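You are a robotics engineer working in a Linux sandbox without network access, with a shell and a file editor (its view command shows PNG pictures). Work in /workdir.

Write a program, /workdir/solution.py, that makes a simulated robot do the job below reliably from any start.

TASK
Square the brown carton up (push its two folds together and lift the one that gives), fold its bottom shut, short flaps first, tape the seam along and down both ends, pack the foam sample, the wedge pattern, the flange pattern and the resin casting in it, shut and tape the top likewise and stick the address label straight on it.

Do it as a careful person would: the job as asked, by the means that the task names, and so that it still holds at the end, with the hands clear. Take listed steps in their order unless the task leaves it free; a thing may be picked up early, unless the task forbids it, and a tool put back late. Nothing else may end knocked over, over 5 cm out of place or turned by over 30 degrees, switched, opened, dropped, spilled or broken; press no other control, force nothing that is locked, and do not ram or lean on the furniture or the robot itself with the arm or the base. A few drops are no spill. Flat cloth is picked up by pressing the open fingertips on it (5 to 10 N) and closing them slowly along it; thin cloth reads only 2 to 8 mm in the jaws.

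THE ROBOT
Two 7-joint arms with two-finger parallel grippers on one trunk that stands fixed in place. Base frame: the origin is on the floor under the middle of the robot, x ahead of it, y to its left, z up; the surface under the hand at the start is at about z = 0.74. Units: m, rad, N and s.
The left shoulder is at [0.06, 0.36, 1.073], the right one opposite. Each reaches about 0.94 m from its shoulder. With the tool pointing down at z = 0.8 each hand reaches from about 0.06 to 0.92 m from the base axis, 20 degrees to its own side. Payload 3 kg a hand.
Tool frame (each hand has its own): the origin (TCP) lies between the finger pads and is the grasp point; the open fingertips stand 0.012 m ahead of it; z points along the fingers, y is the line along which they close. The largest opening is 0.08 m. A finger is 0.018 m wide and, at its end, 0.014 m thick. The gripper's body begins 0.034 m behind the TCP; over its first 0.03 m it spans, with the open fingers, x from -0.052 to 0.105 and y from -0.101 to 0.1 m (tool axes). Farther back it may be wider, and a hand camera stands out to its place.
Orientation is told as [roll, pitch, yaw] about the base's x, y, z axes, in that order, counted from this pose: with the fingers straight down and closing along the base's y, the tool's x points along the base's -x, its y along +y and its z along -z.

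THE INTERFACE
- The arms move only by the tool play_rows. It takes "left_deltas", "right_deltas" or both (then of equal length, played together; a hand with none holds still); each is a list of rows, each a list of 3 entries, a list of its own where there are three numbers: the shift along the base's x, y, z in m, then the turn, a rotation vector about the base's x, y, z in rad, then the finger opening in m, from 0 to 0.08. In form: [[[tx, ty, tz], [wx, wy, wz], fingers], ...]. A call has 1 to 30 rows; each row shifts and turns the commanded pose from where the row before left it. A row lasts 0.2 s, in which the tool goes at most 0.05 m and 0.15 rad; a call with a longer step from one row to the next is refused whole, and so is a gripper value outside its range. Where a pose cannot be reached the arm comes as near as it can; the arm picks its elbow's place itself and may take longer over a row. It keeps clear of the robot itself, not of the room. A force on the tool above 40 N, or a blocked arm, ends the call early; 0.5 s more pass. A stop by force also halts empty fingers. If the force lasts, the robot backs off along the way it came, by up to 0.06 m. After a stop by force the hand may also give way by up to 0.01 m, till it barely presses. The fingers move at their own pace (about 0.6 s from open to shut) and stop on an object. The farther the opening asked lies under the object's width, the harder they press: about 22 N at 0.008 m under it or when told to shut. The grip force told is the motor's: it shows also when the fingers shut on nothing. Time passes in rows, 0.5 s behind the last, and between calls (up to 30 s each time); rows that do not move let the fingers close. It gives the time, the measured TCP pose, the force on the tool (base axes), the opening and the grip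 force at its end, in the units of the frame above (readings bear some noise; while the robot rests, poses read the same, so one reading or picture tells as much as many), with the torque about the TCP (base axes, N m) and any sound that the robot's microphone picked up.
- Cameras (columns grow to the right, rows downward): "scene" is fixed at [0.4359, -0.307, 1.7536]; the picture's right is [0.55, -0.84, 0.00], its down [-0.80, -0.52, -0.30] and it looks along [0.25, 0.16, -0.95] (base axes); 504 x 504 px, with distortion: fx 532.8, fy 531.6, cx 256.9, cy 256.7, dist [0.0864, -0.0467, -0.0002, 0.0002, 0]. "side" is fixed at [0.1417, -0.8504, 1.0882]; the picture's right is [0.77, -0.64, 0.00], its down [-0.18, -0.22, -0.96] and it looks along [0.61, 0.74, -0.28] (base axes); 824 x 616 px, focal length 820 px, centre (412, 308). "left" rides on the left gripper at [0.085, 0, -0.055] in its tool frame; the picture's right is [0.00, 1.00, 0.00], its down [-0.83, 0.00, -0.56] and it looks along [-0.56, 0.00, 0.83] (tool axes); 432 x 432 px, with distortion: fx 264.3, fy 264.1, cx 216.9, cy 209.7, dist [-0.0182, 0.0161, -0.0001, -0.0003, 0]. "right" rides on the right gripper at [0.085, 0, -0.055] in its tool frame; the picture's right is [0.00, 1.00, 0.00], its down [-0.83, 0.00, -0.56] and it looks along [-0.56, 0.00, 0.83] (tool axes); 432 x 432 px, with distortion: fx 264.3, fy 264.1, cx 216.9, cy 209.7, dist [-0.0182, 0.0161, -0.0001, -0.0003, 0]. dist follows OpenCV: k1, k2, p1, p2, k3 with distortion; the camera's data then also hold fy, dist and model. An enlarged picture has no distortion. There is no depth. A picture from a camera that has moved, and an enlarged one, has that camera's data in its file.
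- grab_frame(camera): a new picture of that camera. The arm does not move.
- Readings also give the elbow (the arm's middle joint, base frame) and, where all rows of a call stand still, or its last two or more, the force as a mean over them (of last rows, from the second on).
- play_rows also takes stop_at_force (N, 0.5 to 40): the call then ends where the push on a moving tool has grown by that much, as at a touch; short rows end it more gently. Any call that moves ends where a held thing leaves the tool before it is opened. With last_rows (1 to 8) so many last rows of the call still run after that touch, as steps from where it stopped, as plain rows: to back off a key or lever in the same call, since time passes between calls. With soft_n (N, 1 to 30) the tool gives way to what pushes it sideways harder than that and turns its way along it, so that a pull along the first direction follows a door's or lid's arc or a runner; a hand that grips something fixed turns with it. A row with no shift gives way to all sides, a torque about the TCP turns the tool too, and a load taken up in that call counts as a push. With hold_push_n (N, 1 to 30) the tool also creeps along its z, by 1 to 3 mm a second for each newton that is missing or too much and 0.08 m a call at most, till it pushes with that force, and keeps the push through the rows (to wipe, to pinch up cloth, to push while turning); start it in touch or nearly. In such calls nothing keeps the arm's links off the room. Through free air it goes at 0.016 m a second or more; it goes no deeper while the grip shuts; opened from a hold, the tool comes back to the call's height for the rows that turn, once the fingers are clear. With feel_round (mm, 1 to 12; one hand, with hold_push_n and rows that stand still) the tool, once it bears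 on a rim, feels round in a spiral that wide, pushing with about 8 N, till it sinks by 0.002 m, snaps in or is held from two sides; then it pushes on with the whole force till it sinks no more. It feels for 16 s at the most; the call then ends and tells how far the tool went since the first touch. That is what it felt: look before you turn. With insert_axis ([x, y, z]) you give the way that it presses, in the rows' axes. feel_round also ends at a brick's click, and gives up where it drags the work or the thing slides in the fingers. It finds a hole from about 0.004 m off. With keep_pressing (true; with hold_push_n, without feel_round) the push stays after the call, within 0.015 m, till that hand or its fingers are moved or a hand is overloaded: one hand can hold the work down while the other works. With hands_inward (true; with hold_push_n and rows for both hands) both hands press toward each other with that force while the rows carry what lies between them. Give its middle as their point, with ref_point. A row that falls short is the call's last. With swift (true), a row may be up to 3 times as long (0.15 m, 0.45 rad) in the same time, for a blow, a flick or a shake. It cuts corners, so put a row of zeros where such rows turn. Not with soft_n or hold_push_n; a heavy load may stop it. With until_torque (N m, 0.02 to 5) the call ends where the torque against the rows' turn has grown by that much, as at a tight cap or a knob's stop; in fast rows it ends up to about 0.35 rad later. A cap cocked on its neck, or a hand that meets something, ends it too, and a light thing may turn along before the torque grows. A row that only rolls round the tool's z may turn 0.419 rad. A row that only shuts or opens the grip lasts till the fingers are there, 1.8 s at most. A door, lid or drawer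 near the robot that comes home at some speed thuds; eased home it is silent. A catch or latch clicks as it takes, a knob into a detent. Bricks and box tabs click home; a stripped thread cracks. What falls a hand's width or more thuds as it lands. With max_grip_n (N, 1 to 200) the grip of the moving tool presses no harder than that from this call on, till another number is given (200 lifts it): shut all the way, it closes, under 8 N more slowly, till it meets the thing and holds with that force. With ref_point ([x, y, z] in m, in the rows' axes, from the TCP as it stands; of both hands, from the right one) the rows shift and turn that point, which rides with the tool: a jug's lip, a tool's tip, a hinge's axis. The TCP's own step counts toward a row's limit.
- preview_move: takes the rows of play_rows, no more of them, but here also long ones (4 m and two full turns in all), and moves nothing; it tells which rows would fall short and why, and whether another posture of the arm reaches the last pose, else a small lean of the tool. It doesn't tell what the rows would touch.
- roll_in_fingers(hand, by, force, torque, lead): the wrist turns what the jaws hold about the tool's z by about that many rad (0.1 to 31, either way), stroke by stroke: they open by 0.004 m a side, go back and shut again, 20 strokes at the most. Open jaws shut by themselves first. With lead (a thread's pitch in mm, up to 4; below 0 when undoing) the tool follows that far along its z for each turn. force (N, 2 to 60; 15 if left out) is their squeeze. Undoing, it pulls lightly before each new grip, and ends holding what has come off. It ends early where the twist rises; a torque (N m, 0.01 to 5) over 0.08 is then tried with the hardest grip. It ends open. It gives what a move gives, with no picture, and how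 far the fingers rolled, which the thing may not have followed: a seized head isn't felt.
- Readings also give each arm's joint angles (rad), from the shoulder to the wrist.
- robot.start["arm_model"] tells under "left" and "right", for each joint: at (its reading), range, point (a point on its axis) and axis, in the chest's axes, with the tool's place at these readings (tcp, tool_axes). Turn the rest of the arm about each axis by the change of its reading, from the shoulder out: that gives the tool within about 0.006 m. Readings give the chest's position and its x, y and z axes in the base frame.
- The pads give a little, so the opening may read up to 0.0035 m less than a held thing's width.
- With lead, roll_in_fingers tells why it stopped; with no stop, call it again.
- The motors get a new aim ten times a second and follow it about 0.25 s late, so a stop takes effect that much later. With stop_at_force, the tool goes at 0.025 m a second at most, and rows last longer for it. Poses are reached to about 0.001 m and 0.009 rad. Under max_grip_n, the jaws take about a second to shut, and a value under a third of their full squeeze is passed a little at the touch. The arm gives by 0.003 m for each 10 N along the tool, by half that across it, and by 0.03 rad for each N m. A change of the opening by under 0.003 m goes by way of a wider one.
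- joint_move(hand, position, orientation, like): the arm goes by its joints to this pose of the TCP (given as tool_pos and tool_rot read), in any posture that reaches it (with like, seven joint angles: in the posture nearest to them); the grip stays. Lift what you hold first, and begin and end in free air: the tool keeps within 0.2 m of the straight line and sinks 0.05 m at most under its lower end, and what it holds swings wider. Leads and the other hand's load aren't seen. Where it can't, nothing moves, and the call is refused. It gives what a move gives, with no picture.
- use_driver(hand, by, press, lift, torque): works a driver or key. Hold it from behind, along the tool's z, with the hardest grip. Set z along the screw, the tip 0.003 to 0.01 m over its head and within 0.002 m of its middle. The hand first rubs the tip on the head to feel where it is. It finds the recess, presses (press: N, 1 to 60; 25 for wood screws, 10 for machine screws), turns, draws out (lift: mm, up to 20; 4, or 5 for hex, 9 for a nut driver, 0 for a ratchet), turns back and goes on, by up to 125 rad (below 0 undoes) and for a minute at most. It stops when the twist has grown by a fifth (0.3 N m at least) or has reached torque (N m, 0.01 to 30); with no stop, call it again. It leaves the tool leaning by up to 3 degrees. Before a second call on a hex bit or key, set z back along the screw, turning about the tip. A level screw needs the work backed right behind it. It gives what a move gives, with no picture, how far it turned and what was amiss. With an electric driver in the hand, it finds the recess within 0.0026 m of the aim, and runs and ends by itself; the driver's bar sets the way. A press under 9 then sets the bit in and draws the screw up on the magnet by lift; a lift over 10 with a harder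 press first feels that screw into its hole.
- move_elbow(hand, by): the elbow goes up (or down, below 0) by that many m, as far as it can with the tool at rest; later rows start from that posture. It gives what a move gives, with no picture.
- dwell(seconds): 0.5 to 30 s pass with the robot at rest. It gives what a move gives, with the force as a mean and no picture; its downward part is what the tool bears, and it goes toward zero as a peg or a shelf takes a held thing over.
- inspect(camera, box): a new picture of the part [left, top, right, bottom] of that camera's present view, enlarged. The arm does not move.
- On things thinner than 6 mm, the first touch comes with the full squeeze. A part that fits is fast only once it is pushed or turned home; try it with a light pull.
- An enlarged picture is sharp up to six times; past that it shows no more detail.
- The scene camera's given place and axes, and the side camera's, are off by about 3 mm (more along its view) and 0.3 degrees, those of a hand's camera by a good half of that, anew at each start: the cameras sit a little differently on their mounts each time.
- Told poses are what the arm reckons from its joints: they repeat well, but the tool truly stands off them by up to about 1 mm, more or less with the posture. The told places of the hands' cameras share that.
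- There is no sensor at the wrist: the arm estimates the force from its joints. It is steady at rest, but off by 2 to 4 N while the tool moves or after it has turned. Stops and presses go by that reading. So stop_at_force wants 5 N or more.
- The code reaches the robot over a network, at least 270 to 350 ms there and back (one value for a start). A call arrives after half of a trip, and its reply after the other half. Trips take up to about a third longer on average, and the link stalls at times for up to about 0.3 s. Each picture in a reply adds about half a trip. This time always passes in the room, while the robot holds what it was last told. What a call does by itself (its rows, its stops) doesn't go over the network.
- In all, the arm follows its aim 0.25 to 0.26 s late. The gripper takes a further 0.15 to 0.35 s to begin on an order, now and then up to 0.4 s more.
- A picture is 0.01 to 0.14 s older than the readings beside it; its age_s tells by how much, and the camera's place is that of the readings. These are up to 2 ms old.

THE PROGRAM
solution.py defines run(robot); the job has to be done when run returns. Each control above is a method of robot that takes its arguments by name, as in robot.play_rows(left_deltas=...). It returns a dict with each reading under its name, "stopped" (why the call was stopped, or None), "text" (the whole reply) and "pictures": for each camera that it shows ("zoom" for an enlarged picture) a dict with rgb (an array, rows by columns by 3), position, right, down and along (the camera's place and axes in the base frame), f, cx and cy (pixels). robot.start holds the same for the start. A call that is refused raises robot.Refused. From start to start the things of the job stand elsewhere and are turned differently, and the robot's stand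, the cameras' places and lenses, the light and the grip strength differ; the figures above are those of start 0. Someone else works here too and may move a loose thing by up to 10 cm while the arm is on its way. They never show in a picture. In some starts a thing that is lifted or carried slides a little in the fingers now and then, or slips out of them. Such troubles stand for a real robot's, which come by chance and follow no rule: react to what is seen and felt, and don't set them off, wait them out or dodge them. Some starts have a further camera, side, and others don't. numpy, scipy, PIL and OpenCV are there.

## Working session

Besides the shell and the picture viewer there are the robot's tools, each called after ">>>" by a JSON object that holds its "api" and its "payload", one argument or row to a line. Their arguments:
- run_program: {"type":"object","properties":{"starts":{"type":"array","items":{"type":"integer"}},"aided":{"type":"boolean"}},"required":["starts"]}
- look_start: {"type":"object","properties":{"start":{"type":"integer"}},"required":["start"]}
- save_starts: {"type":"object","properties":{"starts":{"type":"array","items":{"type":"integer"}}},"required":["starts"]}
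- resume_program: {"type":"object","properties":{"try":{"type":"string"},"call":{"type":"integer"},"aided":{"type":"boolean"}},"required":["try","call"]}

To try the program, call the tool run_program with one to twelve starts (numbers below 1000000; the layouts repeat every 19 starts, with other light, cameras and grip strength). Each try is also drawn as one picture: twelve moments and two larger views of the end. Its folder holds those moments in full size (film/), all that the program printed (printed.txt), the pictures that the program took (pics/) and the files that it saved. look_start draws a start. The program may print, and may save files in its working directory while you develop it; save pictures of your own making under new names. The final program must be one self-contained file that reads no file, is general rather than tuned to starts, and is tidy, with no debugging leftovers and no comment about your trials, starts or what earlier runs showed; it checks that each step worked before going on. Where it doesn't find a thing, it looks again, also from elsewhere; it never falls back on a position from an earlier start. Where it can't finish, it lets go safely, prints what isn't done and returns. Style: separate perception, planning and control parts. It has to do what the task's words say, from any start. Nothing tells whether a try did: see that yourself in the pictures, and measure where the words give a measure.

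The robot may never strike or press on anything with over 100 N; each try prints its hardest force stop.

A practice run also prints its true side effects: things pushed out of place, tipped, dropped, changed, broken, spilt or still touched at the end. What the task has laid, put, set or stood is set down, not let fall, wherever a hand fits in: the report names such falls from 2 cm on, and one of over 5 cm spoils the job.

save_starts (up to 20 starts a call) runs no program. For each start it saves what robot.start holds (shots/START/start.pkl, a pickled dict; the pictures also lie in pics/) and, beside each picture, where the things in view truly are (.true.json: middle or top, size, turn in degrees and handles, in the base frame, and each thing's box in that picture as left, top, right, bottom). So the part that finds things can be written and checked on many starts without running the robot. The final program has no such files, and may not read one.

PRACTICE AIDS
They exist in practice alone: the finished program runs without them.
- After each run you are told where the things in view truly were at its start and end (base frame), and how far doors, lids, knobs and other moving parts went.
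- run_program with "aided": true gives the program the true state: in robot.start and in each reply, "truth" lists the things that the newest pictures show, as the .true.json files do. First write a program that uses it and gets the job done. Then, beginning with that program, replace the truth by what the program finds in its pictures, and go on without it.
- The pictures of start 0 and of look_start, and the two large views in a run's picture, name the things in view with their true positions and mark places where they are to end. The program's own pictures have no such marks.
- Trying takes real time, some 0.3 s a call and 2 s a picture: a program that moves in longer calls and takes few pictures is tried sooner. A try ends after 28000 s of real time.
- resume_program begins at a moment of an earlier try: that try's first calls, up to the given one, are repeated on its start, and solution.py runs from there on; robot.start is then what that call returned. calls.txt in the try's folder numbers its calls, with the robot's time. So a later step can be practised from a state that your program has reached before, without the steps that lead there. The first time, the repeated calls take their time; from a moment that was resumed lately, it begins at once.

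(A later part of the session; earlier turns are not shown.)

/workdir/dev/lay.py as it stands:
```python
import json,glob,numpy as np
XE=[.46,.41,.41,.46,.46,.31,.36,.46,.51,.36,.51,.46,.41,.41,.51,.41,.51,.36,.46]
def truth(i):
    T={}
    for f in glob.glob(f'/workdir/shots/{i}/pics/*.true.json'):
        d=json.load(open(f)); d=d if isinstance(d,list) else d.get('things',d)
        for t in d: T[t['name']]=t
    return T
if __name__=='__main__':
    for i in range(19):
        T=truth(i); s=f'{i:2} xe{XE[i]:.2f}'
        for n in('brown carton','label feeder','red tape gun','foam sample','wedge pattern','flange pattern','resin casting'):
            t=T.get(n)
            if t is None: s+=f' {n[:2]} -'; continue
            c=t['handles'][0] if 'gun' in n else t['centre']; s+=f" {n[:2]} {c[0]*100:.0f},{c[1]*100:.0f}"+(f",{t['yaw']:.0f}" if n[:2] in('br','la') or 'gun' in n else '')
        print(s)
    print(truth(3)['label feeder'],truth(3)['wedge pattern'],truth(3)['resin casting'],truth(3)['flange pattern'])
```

```bash
cd /workdir; cat src/1_geometry.py; cat dev/hook.py
```

```text
"""Square up, tape, pack and label a folding carton with two arms.

The parts are geometry, perception, planning, control and the job itself.
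Lengths are in metres and angles in degrees.  The carton's own frame lies on
the table under its middle, with x along the seam to the robot's right and y
away from the robot.
"""
import functools
import itertools
import re
from typing import NamedTuple, Optional

import cv2
import numpy as np
from scipy.spatial import cKDTree
from scipy.spatial.transform import Rotation

# ======================================================================
# Geometry: helpers and the shapes of the things
# ======================================================================

X, Y, Z = np.eye(3)
DOWN = np.diag([-1.0, 1.0, -1.0])
HANDS = ("left", "right")
TABLE = 0.74

CARD = 0.0035                    # thickness of the board
LENGTH, WIDTH, FLAP = 0.22, 0.16, 0.08
END = LENGTH / 2 + CARD          # outside of an end wall
SIDE = WIDTH / 2 + CARD          # outside of a long wall
SHORT_HINGE, LONG_HINGE = 0.044, 0.048   # from the middle of the walls
SHUT = LONG_HINGE + CARD / 2     # outside of a shut end
STILTS = LONG_HINGE + FLAP + 0.001       # the middle, standing on open flaps
FLOOR = 0.008                    # inside floor over the table
FLAT_MIDDLE = 0.08               # middle of the flat carton from its front wall's
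OPEN, CLOSED = (0, 0, 0, 0), (90, 90, 90, 90)   # left, right, near, far flap
LABEL_LENGTH, LABEL_WIDTH, FEEDER_HEIGHT = 0.114, 0.076, 0.075


class Trouble(Exception):
    """A step did not go as planned."""


def vec(*values):
    return np.array(values, float)


def unit(v):
    return np.asarray(v, float) / np.linalg.norm(v)


def sin(angle):
    return np.sin(np.radians(angle))


def cos(angle):
    return np.cos(np.radians(angle))


def wrap(angle, period=360):
    return (angle + period / 2) % period - period / 2


def heading(angle):
    return vec(cos(angle), sin(angle), 0)


def bearing(v):
    return np.degrees(np.arctan2(v[1], v[0]))


def spin(axis, angle):
    """Rotation about a unit axis."""
    cross = np.cross(np.eye(3), axis)
    return np.eye(3) + sin(angle) * cross + (1 - cos(angle)) * cross @ cross


def rotation_vector(matrix):
    return Rotation.from_matrix(matrix).as_rotvec()


def frame(z, x):
    """Tool orientation with the fingers along z and the camera toward x."""
    z = unit(z)
    x = unit(x - z * (x @ z))
    return np.column_stack([x, np.cross(z, x), z])


class Place(NamedTuple):
    """A position and direction on the table."""
    x: float
    y: float
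    yaw: float

    @property
    def origin(self):
        return vec(self.x, self.y, TABLE)

    @property
    def axes(self):
        c, s = cos(self.yaw), sin(self.yaw)
        return np.array([[c, -s, 0], [s, c, 0], [0, 0, 1]])

    def to_base(self, points):
        return np.asarray(points) @ self.axes.T + self.origin

    def to_local(self, points):
        return (np.asarray(points) - self.origin) @ self.axes

    def moved(self, dx, dy, turn=0.0):
        return Place(self.x + dx, self.y + dy, wrap(self.yaw + turn))

    def toward(self, other, share):
        return self.moved(share * (other.x - self.x), share * (other.y - self.y),
                          share * wrap(other.yaw - self.yaw))

    def distance(self, other):
        return np.hypot(self.x - other.x, self.y - other.y)

    def near(self, other, distance, angle):
        return self.distance(other) < distance and abs(wrap(self.yaw - other.yaw)) < angle


class Pose(NamedTuple):
    """A tool pose, with the finger opening and the least number of rows to reach it."""
    p: np.ndarray
    R: np.ndarray
    grip: Optional[float] = None
    rows: int = 1

    def shifted(self, offset):
        return self._replace(p=self.p + offset)

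    def up(self, height):
        return self.shifted(Z * height)

    def jaws(self, grip):
        return self._replace(grip=grip)

    def slow(self, rows):
        return self._replace(rows=rows)

    def at(self, place):
        """This pose, given in a place's frame, in the base frame."""
        return self._replace(p=place.to_base(self.p), R=place.axes @ self.R)

    def carry(self, points):
        return np.asarray(points) @ self.R.T + self.p

    def holding(self, hold):
        """The tool pose that puts a thing here; hold is the thing's pose in the tool frame."""
        R = self.R @ hold.R.T
        return self._replace(p=self.p - R @ hold.p, R=R)


class Box(NamedTuple):
    """An obstacle that rises from the table."""
    place: Place
    lo: np.ndarray
    hi: np.ndarray

    @staticmethod
    def about(place, parts):
        points = np.vstack(parts)
        return Box(place, vec(*points.min(0)[:2], -1), points.max(0))

    def gap(self, points):
        """The distance to the nearest of the points; below 0 where one lies inside."""
        local = self.place.to_local(points)
        beyond = np.maximum(self.lo - local, local - self.hi)
        return (np.linalg.norm(np.maximum(beyond, 0), axis=1) + np.minimum(beyond.max(1), 0)).min()


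class Table(NamedTuple):
    front: float
    left: float
    board: Place                 # the foot of the instruction board, facing away from the robot


def block(lo, hi):
    return np.array(list(itertools.product(*zip(lo, hi))), float)


def prism(outline, bottom, top):
    return np.array([(x, y, z) for z in (bottom, top) for x, y in outline])


def oval(rx, ry, power=2.0, centre=(0, 0), corners=20):
    angles = np.arange(corners) * 360 / corners
    shape = [np.sign(v) * np.abs(v) ** (2 / power) for v in (cos(angles), sin(angles))]
    return np.column_stack(shape) * (rx, ry) + centre


def slab(corner, *edges):
    return corner + block((0, 0, 0), (1, 1, 1)) @ np.array(edges)


def carton_panels(angle, lower, upper):
    """The twelve panels, with the tube along y and the front wall's inside at z = 0.

    The walls are opened to the angle; lower and upper hold the flaps' folds.
    """
    rise = X * cos(angle) + Z * sin(angle)
    out = X * sin(angle) - Z * cos(angle)
    corner = -X * LENGTH / 2
    walls = [(corner, rise * WIDTH, -out, SHORT_HINGE),
             (-corner, rise * WIDTH, out, SHORT_HINGE),
             (corner, X * LENGTH, -Z, LONG_HINGE),
             (corner + rise * WIDTH, X * LENGTH, Z, LONG_HINGE)]
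    panels = []
    for index, (start, span, outward, hinge) in enumerate(walls):
        panels.append(slab(start - Y * hinge, span, Y * 2 * hinge, outward * CARD))
        slot = unit(span) * 0.003
        for end, fold in ((-Y, lower[index]), (Y, upper[index])):
            along = end * cos(fold) - outward * sin(fold)
            face = (outward * cos(fold) + end * sin(fold)) * CARD
            root = start + slot + end * hinge + (outward * CARD - face) / 2
            panels.append(slab(root, span - 2 * slot, along * FLAP, face))
    return panels


def lying_carton(angle, near=OPEN):
    return [p + Z * CARD for p in carton_panels(angle, near, OPEN)]


def standing_carton(middle, upper, angle=90):
    """The carton on its open flaps (middle STILTS) or on its shut bottom (SHUT)."""
    lower = OPEN if middle == STILTS else CLOSED
    centre = vec(cos(angle), sin(angle), 0) * WIDTH / 2
    return [p[:, [0, 2, 1]] - centre + Z * middle for p in carton_panels(angle, lower, upper)]


def hand_parts(opening):
    """The gripper in its tool frame; the first four parts are the fingers."""
    half = opening / 2
    finger = [block((-0.009, half, -0.010), (0.009, half + 0.014, 0.012)),
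              block((-0.010, half + 0.003, -0.034), (0.010, half + 0.026, -0.010))]
    return finger + [part * (1, -1, 1) for part in finger] + [
        block((-0.026, -0.101, -0.100), (0.026, 0.101, -0.034)),
        block((0.070, -0.018, -0.080), (0.108, 0.018, -0.045)),
        block((-0.055, -0.020, -0.080), (-0.030, 0.020, -0.040)),
        block((-0.050, -0.050, -0.270), (0.050, 0.050, -0.100))]


class Item(NamedTuple):
    """A thing to pack, as it rests on the table."""
    colour: str
    parts: list
    grip_at: float = 0.0         # along its length
    slack: float = 0.0           # how far from there it may also be held
    grip_width: float = 0.0      # where it is not the whole width
    round: bool = False

    @property
    def lo(self):
        return np.vstack(self.parts).min(0)

    @property
    def hi(self):
        return np.vstack(self.parts).max(0)

    @property
    def width(self):
        return self.grip_width or self.hi[1] - self.lo[1]

    def tumbled(self, axis, angle):
        parts = [part @ spin(axis, angle).T for part in self.parts]
        lo, hi = np.vstack(parts).min(0), np.vstack(parts).max(0)
        base = vec(*(lo + hi)[:2] / 2, lo[2])
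        return Item(self.colour, [part - base for part in parts])

    def postures(self):
        """The ways it may lie after a fall, the usual one first."""
        return [self] + [self.tumbled(X, angle) for angle in (180, 90, -90)]


ITEMS = {
    "foam sample": Item("green", [block((-0.04, -0.0225, 0), (0.04, 0.0225, 0.03))], 0.0, 0.022),
    "wedge pattern": Item("yellow", [prism([(-0.04, -0.021), (0.04, -0.021), (0.04, -0.007),
                                            (-0.02, 0.021), (-0.04, 0.021)], 0, 0.026)], -0.012, 0.008),
    "flange pattern": Item("red", [prism(oval(0.027, 0.027), 0, 0.017),
                                   prism(oval(0.016, 0.016), 0.017, 0.03)], 0.0, 0.0, 0.033, True),
    "resin casting": Item("blue", [prism(oval(0.034, 0.018, 2.8), 0, 0.034)], 0.0, 0.008),
}

def on_board(*points):
    """Points on the instruction board, given to the right of its middle and up from its foot."""
    return np.array([(up * sin(30), -right, up * cos(30)) for right, up in points])


BOARD_HALF_WIDTH, BOARD_HEIGHT = 0.21, 0.3
DRAWINGS = [on_board((0.054, 0.01), (0.147, 0.01), (0.147, 0.08), (0.054, 0.08)),
            on_board((-0.12, 0.088), (-0.055, 0.062), (-0.055, 0.035), (-0.085, 0.011), (-0.149, 0.039), (-0.149, 0.065)),
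            on_board((-0.098, 0.155), (-0.067, 0.175), (-0.005, 0.148), (-0.007, 0.122), (-0.035, 0.1), (-0.097, 0.13)),
            on_board((0.117, 0.252), (0.15, 0.266), (0.184, 0.25), (0.183, 0.215), (0.153, 0.197), (0.118, 0.217))]

# The tape gun on its side, with x along the handle toward the roller.
GUN_AXIS = 0.029                 # height of its middle plane
GUN_GRIP = 0.058
GUN_HANDLE = block((-0.058, -0.0105, GUN_AXIS - 0.016), (0.069, 0.0105, GUN_AXIS + 0.016))
GUN_ROLL = prism(oval(0.054, 0.054, centre=(0.130, 0.027), corners=28), 0.005, 0.053)
GUN_HUB = prism(oval(0.036, 0.036, centre=(0.130, 0.027), corners=24), 0.052, 0.053)
GUN_ROLLER = vec(0.2355, -0.034, GUN_AXIS)
GUN_BLADE = vec(0.2245, -0.009, GUN_AXIS)
GUN_NOSE = block((0.17, -0.047, 0.004), (0.248, -0.005, 0.054))
GUN_PARTS = [GUN_HANDLE, GUN_ROLL, GUN_NOSE]
ROLLER_RADIUS = 0.012


def gun_hold(slip=0.0, along=0.0, deeper=0.0, across=0.0):
    """The gun's pose in the tool frame, turned and shifted from the planned grip."""
    R = spin(Y, -slip) @ DOWN
    return Pose(vec(-along, across, deeper) - R @ vec(GUN_GRIP, 0, GUN_AXIS), R)


# The label with x along its length, away from its free end, and the feeder under it.
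LABEL = block((-LABEL_LENGTH / 2, -LABEL_WIDTH / 2, -0.0001),
              (LABEL_LENGTH / 2, LABEL_WIDTH / 2, 0.0001))
FEEDER = block((-0.034, -0.06, 0), (0.084, 0.06, FEEDER_HEIGHT))
LABEL_GRIP = 0.053               # from its middle


def label_hold(droop=12.0, turn=0.0, along=0.0, across=0.0):
    """The label's pose in the tool frame, when held by its free end."""
    R = np.column_stack([Z, X, Y]) @ spin(Z, turn) @ spin(Y, droop)
    return Pose(R @ vec(LABEL_GRIP + along, across, 0), R)


# ---------------- development hook ----------------
import sys, os, json, pickle, time, traceback
np.set_printoptions(precision=3, suppress=True, linewidth=200)
_LOG = open("log.txt", "a", buffering=1)
_D = {"calls": 0, "truth": {}, "time": 0.0, "pic": 0}
STOP_AT = 99
SUBST = True


def log(*a):
    print("[%d %.0f]" % (_D["calls"], _D["time"]), *a, file=_LOG)


def where():
    f = sys._getframe(); n = []
    while f:
        if f.f_code.co_name not in ("run", "attempt", "<lambda>", "play", "move", "try_play", "call", "_play", "where", "_see", "send", "wrapped", "_attempt") and isinstance(f.f_locals.get("self"), (Job, Arms)):
            n.append(f.f_code.co_name)
        f = f.f_back
    return "/".join(n[::-1])


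def mm(v):
    return ",".join("%.0f" % (1000 * x) for x in v)


def pl(p):
    return "None" if p is None else "%.0f,%.0f,%.1f" % (p[0] * 1000, p[1] * 1000, p[2])


class Spy:
    def __init__(self, robot):
        self.r = robot; self.Refused = robot.Refused; self.start = robot.start; self.take(robot.start)

    def take(self, reply):
        _D["time"] = reply.get("time", _D["time"])
        for t in reply.get("truth") or []:
            _D["truth"][t["name"]] = dict(t, seen=_D["calls"])

    def __getattr__(self, name):
        def call(**kw):
            try:
                reply = getattr(self.r, name)(**kw)
            except self.Refused as e:
                log("REFUSED", name, str(e)[:200]); raise
            _D["calls"] += 1
            self.take(reply)
            tc = true_carton()
            if tc and _D.get("tc") and (tc[0].distance(_D["tc"]) > 0.006 or abs(wrap(tc[0].yaw - _D["tc"].yaw, 180)) > 2.5) and not re.search("carry|square_up|see_flaps$|bring_shut_carton$", where()):
                log("MOVED", where(), pl(_D["tc"]), "->", pl(tc[0]))
                _D["tc"] = None
            if tc and (not _D.get("tc") or re.search("carry|square_up|see_flaps$|bring_shut_carton$", where())):
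                _D["tc"] = tc[0]
            if name == "move_elbow":
                log("ELBOW", np.round(reply["left_elbow"], 2))
            if name == "grab_frame":
                _D["pic"] += 1
            if name == "joint_move":
                log("JM", where(), kw["hand"], mm(kw["position"]), np.round(reply[kw["hand"] + "_joint angles"], 1), reply["stopped"])
            if name == "play_rows":
                s = ""
                for h in HANDS:
                    if h + "_deltas" in kw:
                        s += " %s%s F%s w%.0f q%s" % (h[0], mm(reply[h + "_tool_pos"]), ",".join("%.0f" % x for x in reply[h + "_ft_force"]), 1000 * reply[h + "_gripper_width"], ",".join("%.1f" % x for x in reply[h + "_joint angles"]))
                        n = len(kw[h + "_deltas"])
                heard = re.findall(r"heard:(.*)", reply["text"])
                short = re.findall(r"[^\n]*short by[^\n]*", reply["text"])
                if short:
                    open("short.txt", "a").write(reply["text"] + "\n")
                    short = [re.sub(r"hand out of reach.*?\(", "", short[0])]
                log(" ", where(), n, s, *heard, *(["STOP", reply["stopped"]] if reply["stopped"] else []), *(["SHORT", short[0][:200]] if short else []))
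            return reply
        return call


def true_carton():
    T = _D["truth"]
    if "brown carton" not in T or "brown carton inside" not in T:
        return None
    walls = sorted([t for n, t in T.items() if n.endswith(" wall")], key=lambda t: -t["seen"])
    if not walls:
        return None
    F = vec(*T["brown carton"]["centre"]); up = -unit(walls[0]["axis"]); a = heading(T["brown carton"]["yaw"])
    a = unit(a - up * (a @ up)); w = np.cross(a, up)
    th = walls[0]["now"] if "back" not in walls[0]["name"] else 180 - walls[0]["now"]
    if th < 78 and w[2] > 0.9:
        return Place(F[0], F[1], T["brown carton"]["yaw"]), 0.0, th, None
    if w @ (vec(*T["brown carton inside"]["top"]) - F) < 0:
        a, w = -a, -w
    c = F + w * (0.00175 + 0.08 * sin(th)) + a * 0.08 * cos(th)
    place = Place(c[0], c[1], wrap(bearing(a) + 90, 180) - 90)
    flaps = [np.nan] * 4
    for n, t in T.items():
        if n.endswith("flap") and t["pivot"][2] > c[2] + 0.03 and abs(up[2]) > 0.9 and t["seen"] > _D["calls"] - 3:
            q = place.to_local(t["pivot"])
            flaps[int(q[0] > 0) if abs(q[0]) > 0.06 else 2 + int(q[1] > 0)] = t["now"]
    return place, c[2] - TABLE, th, vec(*flaps)


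def true_place(name):
    t = _D["truth"].get(name)
    if t is None or t["seen"] < _D["calls"] - 6:
        return None
    if "gun" in name:
        return Place(*t["handles"][0][:2], t["yaw"])
    return Place(*t["centre"][:2], t["yaw"] + 90 * ("label" in name))


def diff(a, b, period=360):
    return "-" if a is None or b is None else "d%.1f,%.1f,%.1f" % (1000 * (a.x - b.x), 1000 * (a.y - b.y), wrap(a.yaw - b.yaw, period))


_see_carton = Job.see_carton


def _see(self, height, *stages):
    t0 = time.process_time()
    try:
        r = _see_carton(self, height, *stages)
    except Trouble:
        tc = true_carton(); log("SEE FAIL", tc and (pl(tc[0]), tc[1:])); raise
    tc = true_carton()
    log("SEE", where(), pl(self.carton), "stage", r[0], np.round(r[1]), "score %.2f" % _D.get("score", 0), *((diff(self.carton, tc[0]), "h%.0f a%.0f" % (1000 * tc[1], tc[2]), tc[3] if tc[3] is None else np.round(tc[3])) if tc else ()), "cpu%.1f" % (time.process_time() - t0))
    return r


Job.see_carton = _see


def watch(name, show):
    fn = globals()[name]

    def wrapped(*a, **k):
        t0 = time.process_time()
        r = fn(*a, **k)
        try:
            out = show(r, *a, **k)
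            if isinstance(out, list):
                log("SUBST", name); r = out[1]; out = out[0]
            if out is not None:
                log(name.upper(), out, "cpu%.1f" % (time.process_time() - t0))
        except Exception:
            log("hook error", name, traceback.format_exc()[-300:])
        return r
    globals()[name] = wrapped


def s_place(true_name):
    def show(r, *a, **k):
        t = true_place(true_name); text = pl(r) + " " + diff(r, t)
        if SUBST and t and (r is None or r.distance(t) > 0.02 or abs(wrap(r.yaw - t.yaw)) > 10):
            return [text + " true " + pl(t), t]
        return text
    return show


def s_gun(r, *a, **k):
    return "%s %s %s" % (pl(r and r.place), diff(r and r.place, true_place("red tape gun")), r and "side %d %.2f" % (r.state, r.score))


def s_item(r, views, item, near=None, area=None):
    name = [n for n in ITEMS if ITEMS[n].colour == item.colour][0]; t = true_place(name)
    return "%s %s %s %s" % (name.split()[0], pl(r and r.place), diff(r and r.place, t, 360 if "wedge" in name else 180), r and round(r.score, 2))


def s_flat(r, *a, **k):
    t = true_carton()
    return "%s %s %s" % (pl(r and r.place), diff(r and r.place, t and t[0]), r and round(r.score, 2))


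def s_locate(r, views, colour, *a, **k):
    if colour == "card" and r:
        _D["score"] = r.score if _D.get("score_at") != _D["calls"] else max(r.score, _D["score"]); _D["score_at"] = _D["calls"]


def s_handle(r, view, tool, *a, **k):
    t = _D["truth"].get("red tape gun"); s = "None" if r is None else "%.1f %s" % (r[0], mm(r[1:]))
    if t and t["seen"] >= _D["calls"] - 1:
        d = tool.R.T @ (vec(*t["centre"]) - vec(*t["handles"][0]))
        s += " true slip %.1f handle at %s" % (np.degrees(np.arctan2(d[2], -d[0])), mm(tool.R.T @ (vec(*t["handles"][0]) - tool.p)))
    return s


def s_label(r, view, tool):
    t = _D["truth"].get("address label")
    if r is None:
        return "None"
    return "middle %s yaw %.1f" % (mm(tool.carry(r.p)), bearing(tool.R @ r.R[:, 0])) + (" true %s %s" % (mm(t["centre"]), t["yaw"] + 90) if t else "")


def plain(x):
    if isinstance(x, tuple) and hasattr(x, "_fields"):
        return {"@": type(x).__name__, "v": [plain(v) for v in x]}
    if isinstance(x, dict):
        return {k: plain(v) for k, v in x.items()}
    if isinstance(x, (list, tuple)):
        return type(x)(plain(v) for v in x)
    return x


def rich(x):
    if isinstance(x, dict) and "@" in x:
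        r = globals()[x["@"]](*[rich(v) for v in x["v"]])
        if x["@"] == "Item":
            return next((i for i in ITEMS.values() if i.colour == r.colour and np.allclose(i.hi, r.hi)), r)
        return r
    if isinstance(x, dict):
        return {k: rich(v) for k, v in x.items()}
    if isinstance(x, (list, tuple)):
        return type(x)(rich(v) for v in x)
    return x


def things_line():
    tc = true_carton(); out = []
    for n in ITEMS:
        t = _D["truth"].get(n)
        if t and tc:
            out.append("%s %s y%.0f t%.0f" % (n[:2], mm(tc[0].to_local(t["centre"])), wrap(t["yaw"] - tc[0].yaw), t["tilt"]))
    return " | ".join(out)


def run(robot):
    for name, show in dict(find_gun=s_gun, plan_gun_flip=lambda r, *a: pl(r[0]), find_label=s_place("address label"), find_item=s_item, find_flat_carton=s_flat, locate=s_locate,
                           handle_seen=s_handle, label_seen=s_label, gun_seen=lambda r, *a: str(r), tape_cover=lambda r, *a: str(np.round(r, 3)),
                           find_table=lambda r, *a: mm(r[:2]) + " " + pl(r[2]), packed_span=lambda r, *a: str(r and mm(r)) + " " + things_line(), find_stuck_label=lambda r, *a: str(r),
                           plan_layout=lambda r, *a: " ".join(map(pl, r[:3])) + " " + str(r[3]), plan_parking=lambda r, *a: pl(r), plan_drag=lambda r, *a: pl(r[0]), plan_gun_shift=lambda r, *a: pl(r[0]), shows_carton=lambda r, *a: None if r else "False", plan_labelling=lambda r, *a: pl(r)).items():
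        if name in globals():
            watch(name, show)
    spy = Spy(robot); job = Job(spy); first = 0
    number = int(re.search(r"start(\d+)", os.getcwd()).group(1))
    if robot.start["time"] > 0:
        path = json.load(open("/workdir/dev/resume.json"))[str(number)]
        state = rich(pickle.load(open(path, "rb"))); first = state.pop("step"); _D["calls"] = state.pop("calls"); job.arms.aim = state.pop("aim")
        job.__dict__.update(state)
    steps = job.steps(); names = [n for n, _ in steps]
    job.steps = lambda: steps[first:STOP_AT]
    _attempt_ = job.attempt; _let_go = job.let_go

    def _attempt(name, step):
        k = names.index(name); log("STEP", k, name)
        pickle.dump(plain(dict({a: v for a, v in job.__dict__.items() if a != "arms" and not callable(v)}, step=k, calls=_D["calls"], aim=job.arms.aim)), open("ck%d.pkl" % k, "wb"))
        return _attempt_(name, step)

    def let_go():
        log("TROUBLE", str(sys.exc_info()[1])[:200])
        for cam in ("side", "scene"):
            try:
                spy.grab_frame(camera=cam)
            except robot.Refused:
                pass
        _let_go()
    job.attempt, job.let_go = _attempt, let_go
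    try:
        if "main" in globals():
            main(job, number)
        else:
            job.run()
        if STOP_AT < len(steps):
            _attempt(names[STOP_AT], lambda: None)
    except Exception:
        log("CRASH", traceback.format_exc()[-700:])
    log("END", things_line())
```

```bash
cd /workdir; cat sm.sh; for s in 5 13 14 17 18; do echo "== $s"; grep -E "TROUBLE|STOP|MOVED|SHORT|REFUSED" runs/047_start$s/log.txt | cut -c1-230 | head -14; done
```

```text
#!/bin/bash
# sm.sh run_prefix [pattern] : summary lines of logs
for d in /workdir/runs/$1*; do echo "== $(basename $d): $(grep STEP $d/log.txt | tail -1) / $(tail -1 $d/log.txt | cut -c1-12)"; grep -E "${2:-TROUBLE|CRASH|Error|SUBST|REFUSED|FAIL}" $d/log.txt | cut -c1-${3:-170} | head -${4:-6}; done
== 5
[12 28]   make_room/park/put_down/feel 1  l400,68,765 F1,0,-1 w41 q0.6,0.4,0.1,2.5,-0.1,0.2,-0.8 STOP stopped in row 1 (left hand): the force on the tool changed by as much as was asked; the commanded pose now lies on the row's li
[26 67]   make_room/park/put_down/feel 1  l440,200,769 F1,1,1 w44 q0.1,0.4,0.2,2.6,-0.5,0.2,-2.4 STOP stopped in row 1 (left hand): the force on the tool changed by as much as was asked; the commanded pose now lies on the row's li
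[66 174] MOVED fold_flaps 565,-120,-106.0 -> 563,-128,-106.0
[88 231]   tape/lay_tape 30  r571,-460,999 F-3,3,2 w0 q-0.4,-0.0,0.3,2.4,-0.7,0.8,-1.2  thud STOP stopped in row 21 (right hand): the held thing left the tool; the commanded pose is now the measured one
[88 231] TROUBLE stopped in row 21 (right hand): the held thing left the tool; the commanded pose is now the measured one
[116 300]   tape/take_gun/ready_gun 30  r600,-430,1033 F-2,-2,1 w0 q-0.1,0.0,-0.0,2.1,0.0,1.0,1.5 STOP stopped in row 9 (right hand): the held thing left the tool; the commanded pose is now the measured one
[120 308]   tape/take_gun/ready_gun/let_fingers_open/back_off 12  l661,120,1223 F-2,-2,3 w80 q0.3,0.8,0.2,0.5,-0.0,2.2,0.4 SHORT left row 7: the arm is stretched; short by 0.005 m and 0.0 rad)
[121 309]   tape/take_gun/ready_gun/let_fingers_open/back_off 5  l661,120,1225 F-2,-2,4 w80 q0.3,0.8,0.2,0.4,-0.0,2.2,0.4 SHORT left row 1: the arm is stretched; short by 0.009 m and 0.0 rad)
[133 328] TROUBLE can't see the tape gun
[138 338]   let_go/back_off 12  l662,120,1222 F1,-2,3 w80 q0.3,0.8,0.2,0.5,-0.0,2.1,0.4 SHORT left row 6: the arm is stretched; short by 0.004 m and 0.0 rad)
[139 340]   let_go/back_off 6  l662,121,1222 F2,-1,2 w80 q0.3,0.7,0.2,0.5,-0.0,2.1,0.4 SHORT left row 1: the arm is stretched; short by 0.006 m and 0.0 rad)
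[140 341]   let_go/back_off 5  l662,121,1224 F1,-2,2 w80 q0.3,0.7,0.2,0.5,-0.0,2.1,0.4 SHORT left row 1: the arm is stretched; short by 0.01 m and 0.0 rad)
[155 364] TROUBLE can't see the tape gun
[160 376]   let_go/back_off 12  l662,120,1224 F-2,-3,1 w80 q0.3,0.8,0.2,0.5,-0.1,2.1,0.4 SHORT left row 7: the arm is stretched; short by 0.005 m and 0.0 rad)
== 13
[12 34]   make_room/park/put_down/feel 1  l504,140,773 F-0,0,-0 w35 q-0.5,0.7,0.8,2.3,-1.1,0.6,-2.0 STOP stopped in row 1 (left hand): the force on the tool changed by as much as was asked; the commanded pose now lies on the row's
[19 56]   make_room/park/put_down/feel 1  l465,240,771 F0,-1,0 w32 q-0.7,0.6,0.8,2.5,-1.1,0.4,-2.1 STOP stopped in row 1 (left hand): the force on the tool changed by as much as was asked; the commanded pose now lies on the row's 
[137 400] MOVED flare 564,-121,-107.0 -> 574,-124,-108.0
[206 570]   pack/stow/feel 2  l561,-105,795 F1,2,0 w35 q1.0,0.8,-0.2,1.7,-0.1,0.7,-2.5 STOP stopped in row 2 (left hand): the force on the tool changed by as much as was asked; the commanded pose now lies on the row's line, as far
[207 572] MOVED pack/stow 574,-124,-108.0 -> 571,-130,-107.0
[241 662] MOVED tape/lay_tape 571,-130,-107.0 -> 574,-124,-107.0
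[266 741]   stick_label/take_label 18  l685,53,895 F0,0,2 w30 q-0.2,0.8,0.7,2.1,0.0,-0.6,-2.2 SHORT left row 4: joint 6 at its end (1 is at the shoulder); short by 0.026 m and 0.0 rad)
[266 741] TROUBLE a pose is out of reach
[278 763]   stick_label/take_label 18  l684,53,898 F-0,1,2 w30 q-0.2,0.8,0.7,2.1,0.0,-0.6,-2.1 SHORT left row 4: joint 6 at its end (1 is at the shoulder); short by 0.028 m and 0.0 rad)
[278 763] TROUBLE a pose is out of reach
[290 785]   stick_label/take_label 18  l686,51,888 F-0,1,1 w30 q-0.1,0.8,0.6,2.1,-0.0,-0.6,-2.1 SHORT left row 4: joint 6 at its end (1 is at the shoulder); short by 0.018 m and 0.0 rad)
[291 786]   stick_label/take_label 14  l687,51,884 F-0,0,2 w30 q-0.1,0.8,0.6,2.1,-0.1,-0.6,-2.1 SHORT left row 1: joint 6 at its end (1 is at the shoulder); short by 0.026 m and 0.017 rad)
[291 786] TROUBLE a pose is out of reach
[303 808]   stick_label/take_label 18  l685,52,899 F-0,-1,2 w30 q-0.2,0.8,0.7,2.1,0.0,-0.6,-2.2 SHORT left row 4: joint 6 at its end (1 is at the shoulder); short by 0.029 m and 0.0 rad)
== 14
[34 94] TROUBLE can't get hold of the flange pattern
[60 152] TROUBLE can't get hold of the flange pattern
[78 191]   make_room/park/pick 22  r813,-64,883 F-0,2,1 w57 q0.3,1.3,0.3,0.4,-0.1,1.4,-1.5 SHORT right row 6: the arm is stretched; short by 0.002 m and 0.07 rad)
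[79 192]   make_room/park/pick 17  r812,-64,884 F-0,0,1 w57 q0.3,1.3,0.3,0.5,-0.1,1.4,-1.6 SHORT right row 1: the arm is stretched; short by 0.003 m and 0.052 rad)
[88 216] TROUBLE can't get hold of the flange pattern
[106 257]   make_room/park/pick 22  r812,-68,888 F-1,1,2 w57 q0.3,1.3,0.1,0.5,-0.1,1.4,-2.0 SHORT right row 11: the arm is stretched; short by 0.002 m and 0.122 rad)
[106 257] TROUBLE a pose is out of reach
[112 266]   let_go/back_off 12  r812,-69,919 F0,1,3 w57 q0.3,1.2,0.1,0.5,-0.1,1.4,-2.0 SHORT right row 1: the arm is stretched; short by 0.012 m and 0.0 rad)
[113 268]   let_go/back_off 11  r811,-69,930 F-1,-0,1 w57 q0.4,1.2,0.0,0.5,-0.0,1.4,-2.0 SHORT right row 1: the arm is stretched; short by 0.011 m and 0.0 rad)
[114 269]   let_go/back_off 10  r809,-70,942 F-0,-1,2 w57 q0.4,1.2,0.0,0.4,-0.0,1.5,-2.0 SHORT right row 1: the arm is stretched; short by 0.012 m and 0.0 rad)
[115 270]   let_go/back_off 9  r808,-70,946 F-0,-0,2 w57 q0.4,1.3,0.0,0.4,-0.0,1.5,-2.0 SHORT right row 1: the arm is stretched; short by 0.017 m and 0.0 rad)
[116 271]   let_go/back_off 8  r808,-70,951 F0,2,2 w57 q0.4,1.2,0.0,0.5,-0.0,1.5,-2.0 SHORT right row 1: the arm is stretched; short by 0.025 m and 0.0 rad)
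== 17
[12 28]   make_room/park/put_down/feel 1  l429,72,765 F-1,2,-1 w40 q0.4,0.4,0.2,2.5,-0.3,0.3,0.1 STOP stopped in row 1 (left hand): the force on the tool changed by as much as was asked; the commanded pose now lies on the row's li
[64 166] MOVED fold_flaps 565,-136,-106.0 -> 568,-130,-104.0
[89 241] MOVED tape/lay_tape 568,-130,-104.0 -> 562,-139,-104.0
[121 337] MOVED turn_upright/see_carton/look/picture 564,-231,-96.0 -> 485,-226,-97.0
[132 368] MOVED flare 566,-132,-107.0 -> 573,-137,-107.0
[197 516] TROUBLE can't see the resin casting
[202 526]   let_go/back_off 12  l662,120,1221 F1,0,3 w80 q0.4,0.8,-0.3,0.4,0.3,2.2,0.3 SHORT left row 6: the arm is stretched; short by 0.004 m and 0.0 rad)
[203 527]   let_go/back_off 6  l661,120,1222 F0,1,3 w80 q0.4,0.8,-0.3,0.5,0.3,2.2,0.3 SHORT left row 1: the arm is stretched; short by 0.007 m and 0.0 rad)
[204 528]   let_go/back_off 5  l661,121,1224 F-0,1,3 w80 q0.4,0.8,-0.3,0.5,0.3,2.2,0.3 SHORT left row 1: the arm is stretched; short by 0.011 m and 0.0 rad)
[218 554] TROUBLE can't see the resin casting
[223 562]   let_go/back_off 12  l661,120,1224 F1,0,2 w80 q0.3,0.7,0.2,0.5,-0.0,2.1,0.4 SHORT left row 7: the arm is stretched; short by 0.005 m and 0.0 rad)
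[224 564]   let_go/back_off 5  l660,121,1226 F-0,0,2 w80 q0.3,0.7,0.2,0.5,-0.0,2.1,0.4 SHORT left row 1: the arm is stretched; short by 0.008 m and 0.0 rad)
[238 588] TROUBLE can't see the resin casting
[243 597]   let_go/back_off 12  l661,121,1223 F1,1,3 w80 q0.3,0.8,0.2,0.5,-0.0,2.2,0.4 SHORT left row 7: the arm is stretched; short by 0.006 m and 0.0 rad)
== 18
[12 33]   make_room/park/put_down/feel 1  l670,101,771 F-2,1,-1 w33 q0.4,0.8,0.0,1.7,-0.0,0.6,0.4 STOP stopped in row 1 (left hand): the force on the tool changed by as much as was asked; the commanded pose now lies on the row's l
[51 120]   square_up 30  l616,106,767 F-2,-0,0 w50 q0.4,0.7,0.0,2.0,0.1,0.4,-1.4 r554,-270,828 F-1,0,-2 w18 q-0.1,0.3,0.3,2.4,0.5,0.4,-0.2 STOP stopped in row 13 (left hand): the force on the tool passed its limit at 40 N (the rea
[148 397] MOVED turn_upright/see_carton/look/picture 479,-201,-96.0 -> 560,-208,-98.0
[158 425] MOVED flare 579,-124,-107.0 -> 585,-126,-108.0
[228 596]   pack/stow/feel 2  l575,-106,795 F-1,-1,1 w35 q0.5,0.8,0.3,1.6,-0.7,0.8,-2.2 STOP stopped in row 2 (left hand): the force on the tool changed by as much as was asked; the commanded pose now lies on the row's line, as fa
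```

```bash
cd /workdir; cat src/2b_finders.py | head -150; ls runs/047_start17 runs/047_start17/film
```

```text
# ======================================================================
# Perception: finding and checking the things
# ======================================================================

PLACE_SPREAD = (0.02, 0.02, 15)


class Found(NamedTuple):
    place: Place
    state: np.ndarray            # angles of walls or flaps
    score: float


def level_grid(xs, ys, height=0.0):
    return np.stack(np.meshgrid(xs, ys, [height], indexing="ij"), -1)[:, :, 0]


def locate(views, colour, shape, states=((),), near=None, area=None,
           yaws=range(0, 360, 15), least=0.55, spacing=5.0):
    """Find shape(state) at the expected place or else anywhere in the area; None if not there."""
    def model(values):
        return placed(shape(values[3:]))(values)

    def attempt(guesses):
        spread = PLACE_SPREAD + (20,) * len(states[0])
        return best_fit(views, colour, model, guesses, spread, least, spacing=spacing)

    fits = [attempt([(*near, *state) for state in states])] if near else []
    if area and not (fits and fits[0] and fits[0].score > 0.75):
        for state in states:
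            parts = shape(state)
            marks = [(colour, inner_points(parts, 150 if len(parts) > 2 else 40))]
            fits.append(attempt([(*place, *state)
                                 for place in search(views, marks, area, yaws, 0.01, keep=2)]))
    best = max(filter(None, fits), key=lambda f: f.score, default=None)
    return best and Found(Place(*best.values[:2], wrap(best.values[2])), best.values[3:], best.score)


def rigid(parts):
    """The shape and the states of a thing that has no moving parts."""
    return lambda _: parts, [()]


def find_board(views):
    """The instruction board, known by its brown drawings."""
    margins = on_board(*itertools.product((-0.185, -0.025, 0.025, 0.18), (0.02, 0.04, 0.06)),
                       *itertools.product((0.13, 0.17), (0.11, 0.14, 0.17)))
    marks = [("card", inner_points(DRAWINGS[:2], 40)), ("pale", margins)]
    guesses = search(views, marks, (0.6, 1.1, -0.7, 0.2), range(-32, 33, 8), 0.008, keep=4)
    best = best_fit(views, "card", placed(DRAWINGS), guesses, PLACE_SPREAD, 0.3, spacing=3.0)
    return best and Place(*best.values)


def find_table(views, things):
    """The table's edges and the board on it; the things are left out of account."""
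    xs, ys = np.arange(0.2, 0.9, 0.005), np.arange(-0.7, 0.7, 0.005)
    bare = evidence(views, "pale", level_grid(xs, ys, TABLE)) > 0.2

    def run_of(shares):
        first = last = shares.argmax()
        while first > 0 and shares[first - 1] > 0.15:
            first -= 1
        while last < len(shares) - 1 and shares[last + 1] > 0.15:
            last += 1
        return first, last

    front = xs[run_of(bare[xs < 0.7][:, ys < 0.25].mean(1))[0]]
    left = ys[ys > 0.1][run_of(bare[(xs > front) & (xs < front + 0.3)][:, ys > 0.1].mean(0))[1]]
    for view in views:
        view.hide(things, margin=5)
    return Table(front, left, find_board(views))


def lying_shape(state):
    return lying_carton(max(state[0], 0.5))


def find_flat_carton(views, area, near=None):
    """The flat or partly opened carton; the slots between its flaps tell its two ends apart."""
    found = locate(views, "card", lying_shape, [(2,)], near, area, range(0, 180, 10))
    if found is None or found.state[0] > 8:
        return found
    slot = np.array([(WIDTH - LENGTH / 2, side * y, 0.011)
                     for side in (-1, 1) for y in np.arange(0.06, 0.12, 0.005)])

    def dullest(place):
        lines = place.to_base(slot + X * np.arange(-0.012, 0.013, 0.002)[:, None, None])
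        dips = []
        for view in views:
            pixels = view.project(lines)
            light = view.read(view.map("light"), pixels)[:, view.read(view.clear, pixels).min(0) > 0.99]
            dips += list(light[3:-3].min(0) / np.median(light, axis=0))
        return np.mean(dips) if dips else 0.9

    turned = Place(*found.place.to_base(X * 2 * FLAT_MIDDLE)[:2], wrap(found.place.yaw + 180))
    if dullest(turned) < dullest(found.place):
        return locate(views, "card", lying_shape, [(2,)], turned)
    return found


def shows_carton(views, place, panels):
    """Whether the views show card where the panels should be, as far as they see them."""
    signs = evidence(views, "card", place.to_base(inner_points(panels, 400)))
    return np.sum(signs < -0.5) <= 0.12 * np.sum(np.abs(signs) > 0.5)


def find_item(views, item, near=None, area=None):
    yaws = [0] if item.round else range(0, 360, 30)
    return locate(views, item.colour, *rigid(item.parts), near, area, yaws, spacing=2.5)


def handle_at(views, gun):
    """From -1 to 1, whether the views show the gun's handle at this place."""
    return evidence(views, "red", gun.to_base(inner_points([GUN_HANDLE], 60))).mean()


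def find_gun(views, area, sides=(1,)):
    """The gun, known by its red handle and hub.  Its state is 1, or -1 where it lies with its plate up."""
    finds = []
    for side in sides:
        hub = GUN_HUB if side > 0 else GUN_HUB[GUN_HUB[:, 1] > 0.035] * (1, -1, 1)
        marks = [("red", inner_points([GUN_HANDLE], 30)), ("red", inner_points([hub], 24))]
        for guess in search(views, marks, area, range(-180, 180, 8), 0.008, keep=4):
            best = fit(views, "red", placed([GUN_HANDLE, hub]), guess, PLACE_SPREAD, spacing=3.0)
            place = Place(*best.values[:2], wrap(best.values[2]))
            signs = [evidence(views, colour, place.to_base(points)).mean() for colour, points in marks]
            if best.score > 0.5 and best.count > 30 and min(signs) > 0.25:
                finds.append(Found(place, side, best.score + min(signs)))
    return max(finds, key=lambda found: found.score, default=None)


def find_label(views, area):
    """The place of the label: its dark feeder is found first, and then which way the label lies on it."""
    rim = level_grid(np.arange(-0.025, 0.08, 0.015), (-0.05, 0.05), FEEDER_HEIGHT).reshape(-1, 3)
    rear = level_grid((0.07,), np.arange(-0.03, 0.031, 0.015), FEEDER_HEIGHT).reshape(-1, 3)
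    paper = level_grid(np.arange(-0.05, 0.051, 0.02), (-0.031, 0.031), FEEDER_HEIGHT).reshape(-1, 3)
    guesses = []
    for place in search(views, [("dark", np.vstack([rim, rear])), ("pale", paper)], area,
                        range(-90, 91, 10), 0.006):
        feeder = fit(views, "dark", placed([FEEDER]), place, PLACE_SPREAD, spacing=3.0)
        if feeder.score > 0.35:
            middle = Place(*feeder.values).to_base(FEEDER.mean(0))
            guesses += [Place(*(middle - heading(yaw) * FEEDER.mean(0)[0])[:2], wrap(yaw))
                        for yaw in feeder.values[2] + vec(0, 90, -90)]
    best = best_fit(views, "pale", placed([LABEL + Z * FEEDER_HEIGHT]), guesses, (0.005, 0.005, 4), 0.55,
                    reaches=(5, 4, 3, 3), spacing=3.0)
    return best and Place(*best.values)

runs/047_start17:
calls.txt
ck0.pkl
ck1.pkl
ck10.pkl
ck11.pkl
ck2.pkl
ck3.pkl
ck4.pkl
ck5.pkl
ck6.pkl
ck7.pkl
ck8.pkl
ck9.pkl
film
film.png
log.txt
pics
printed.txt
short.txt
solution.py

runs/047_start17/film:
00_0s.png
01_31s.png
02_63s.png
03_97s.png
04_134s.png
05_179s.png
06_232s.png
07_297s.png
08_377s.png
09_500s.png
10_585s.png
11_638s.png
```

```bash
cd /workdir; grep -E "FIND_ITEM resin|FIND_TABLE|PLAN_|STEP|PACKED" runs/047_start17/log.txt | cut -c1-200 | head -40; cat dev/off.py | head -60; cat mont.py
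```

```text
[0 0] STEP 0 find the things
[6 6] FIND_ITEM resin 537,-17,72.3 d-1.2,-3.6,1.3 0.95 cpu0.2
[6 6] FIND_TABLE 210,490 754,-313,4.1 cpu0.2
[6 6] PLAN_LAYOUT 545,-240,-92.0 485,-225,-97.0 565,-135,-107.0 True cpu1.1
[6 6] STEP 1 make room for the carton
[6 6] PLAN_DRAG 545,-240,-92.0 cpu0.1
[6 6] PLAN_PARKING 420,80,135.0 cpu0.1
[13 31] PLAN_PARKING 340,-20,90.0 cpu0.5
[15 35] FIND_ITEM resin 538,-11,71.4 d0.2,1.7,0.4 0.99 cpu0.0
[20 48] STEP 2 square the carton up
[23 52] PLAN_DRAG 545,-240,-92.0 cpu0.1
[40 94] STEP 3 stand the carton bottom up
[55 141] STEP 4 fold the bottom shut
[70 187] STEP 5 tape the bottom
[104 286] STEP 6 turn the carton upright
[122 337] STEP 7 open the top wide
[136 377] STEP 8 pack the foam sample
[152 416] PACKED_SPAN -106,-62 fo -83,-14,22 y-91 t0 | we -160,-207,13 y-116 t0 | fl -308,-15,15 y91 t0 | re -43,-257,-723 y17 t0 cpu0.0
[152 416] STEP 9 pack the wedge pattern
[168 459] PACKED_SPAN -78,106 fo -83,-15,22 y-90 t0 | we 71,-8,20 y118 t0 | fl -307,-17,15 y91 t0 | re -42,-259,-723 y17 t0 cpu0.0
[168 459] STEP 10 pack the flange pattern
[184 493] PACKED_SPAN 2,50 fo -83,-15,22 y-90 t0 | we 69,-7,20 y118 t0 | fl 28,-21,22 y103 t7 | re -43,-260,-723 y17 t0 cpu0.0
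[184 493] STEP 11 pack the resin casting
[187 500] FIND_ITEM resin None - None cpu0.0
[190 506] FIND_ITEM resin None - None cpu0.1
[190 506] FIND_ITEM resin None - None cpu0.1
[190 506] FIND_ITEM resin None - None cpu0.1
[190 506] FIND_ITEM resin None - None cpu0.1
[197 516] FIND_ITEM resin None - None cpu0.2
[197 516] FIND_ITEM resin None - None cpu0.2
[197 516] FIND_ITEM resin None - None cpu0.2
[197 516] FIND_ITEM resin None - None cpu0.2
[209 540] FIND_ITEM resin None - None cpu0.0
[212 546] FIND_ITEM resin None - None cpu0.2
[212 546] FIND_ITEM resin None - None cpu0.1
[212 546] FIND_ITEM resin None - None cpu0.1
[212 546] FIND_ITEM resin None - None cpu0.1
[218 554] FIND_ITEM resin None - None cpu0.2
[218 554] FIND_ITEM resin None - None cpu0.2
[218 554] FIND_ITEM resin None - None cpu0.2
import sys,glob,json,time,pickle; sys.path.insert(0,'/workdir/dev')
exec(open('/tmp/core.py').read())
from lay import XE,truth
from PIL import Image
np.set_printoptions(precision=3,suppress=True,linewidth=170)
def load(f):
    f=f[:-4] if f.endswith('.png') else f
    c=json.load(open(f+'.json')); c['rgb']=np.array(Image.open(f+'.png').convert('RGB')); return c
def toolof(v):
    A=np.array([[0,1,0],[-0.829,0,-0.559],[-0.559,0,0.829]]); R=v.axes.T@A; return Pose(v.position-R@vec(0.085,0,-0.055),R)
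def handview(f,opening=0.08,white=None):
    v=View(load(f),white); P=toolof(v); v.hide([P.carry(p) for p in hand_parts(opening)[:4]]); return v
def draw(v,parts,im=None,k=2,col=(0,255,255)):
    if im is None: im=cv2.resize((v.rgb*(0.6+0.4*v.clear[...,None])).astype(np.uint8),None,fx=k,fy=k,interpolation=cv2.INTER_CUBIC)
    if parts:
        a,b,s,n=outline(v,parts,3); p=v.project(np.vstack(parts))
        for q in p[a]+s*(p[b]-p[a]): cv2.circle(im,tuple(int(round(x)) for x in (q+0.5)*k-0.5),0 if k<2 else 1,col,-1)
    return im
def sheet(ims,cols=3,f='/workdir/v/m.png'):
    h=max(i.shape[0] for i in ims); w=max(i.shape[1] for i in ims); S=np.zeros((h*((len(ims)+cols-1)//cols),w*cols,3),np.uint8)
    for k,i in enumerate(ims): S[k//cols*h:k//cols*h+i.shape[0],k%cols*w:k%cols*w+i.shape[1]]=i
    Image.fromarray(S).save(f)
def picfile(run,call):
    """file of the picture taken in this call of a fresh try"""
    calls=[l.split() for l in open(f'/workdir/runs/{run}/calls.txt') if l[0].isdigit()]
    n=sum(c[3] in('grab_frame','inspect') for c in calls if int(c[0])<=call and int(c[0])>first_call(run))
    return sorted(f for f in glob.glob(f'/workdir/runs/{run}/pics/*.png') if '/000_' not in f)[n-1]
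def first_call(run):
    return int(open(f'/workdir/runs/{run}/log.txt').readline()[1:].split()[0])
def sees(run,pat='SEE '):
    for l in open(f'/workdir/runs/{run}/log.txt'):
        if re.search(pat,l) and ' SEE ' in l and 'FAIL' not in l:
            w=l.split(); c=int(w[0][1:]); x,y,a=map(float,w[4].split(',')); yield c,Place(x/1000,y/1000,a),[handview(picfile(run,c-1)),handview(picfile(run,c))],l
import sys,glob
from PIL import Image,ImageDraw
# usage: mont.py out cols width files...
out,cols,w=sys.argv[1],int(sys.argv[2]),int(sys.argv[3]); fs=sys.argv[4:]
ims=[Image.open(f).convert('RGB') for f in fs]
ims=[im.resize((w,int(im.height*w/im.width)),Image.LANCZOS) for im in ims]
h=max(i.height for i in ims); rows=(len(ims)+cols-1)//cols
W=Image.new('RGB',(w*cols,h*rows))
for k,(im,f) in enumerate(zip(ims,fs)):
    ImageDraw.Draw(im).text((3,3),f.split('/')[-1][:-4],fill=(255,255,0)); W.paste(im,((k%cols)*w,(k//cols)*h))
W.save(out)
```

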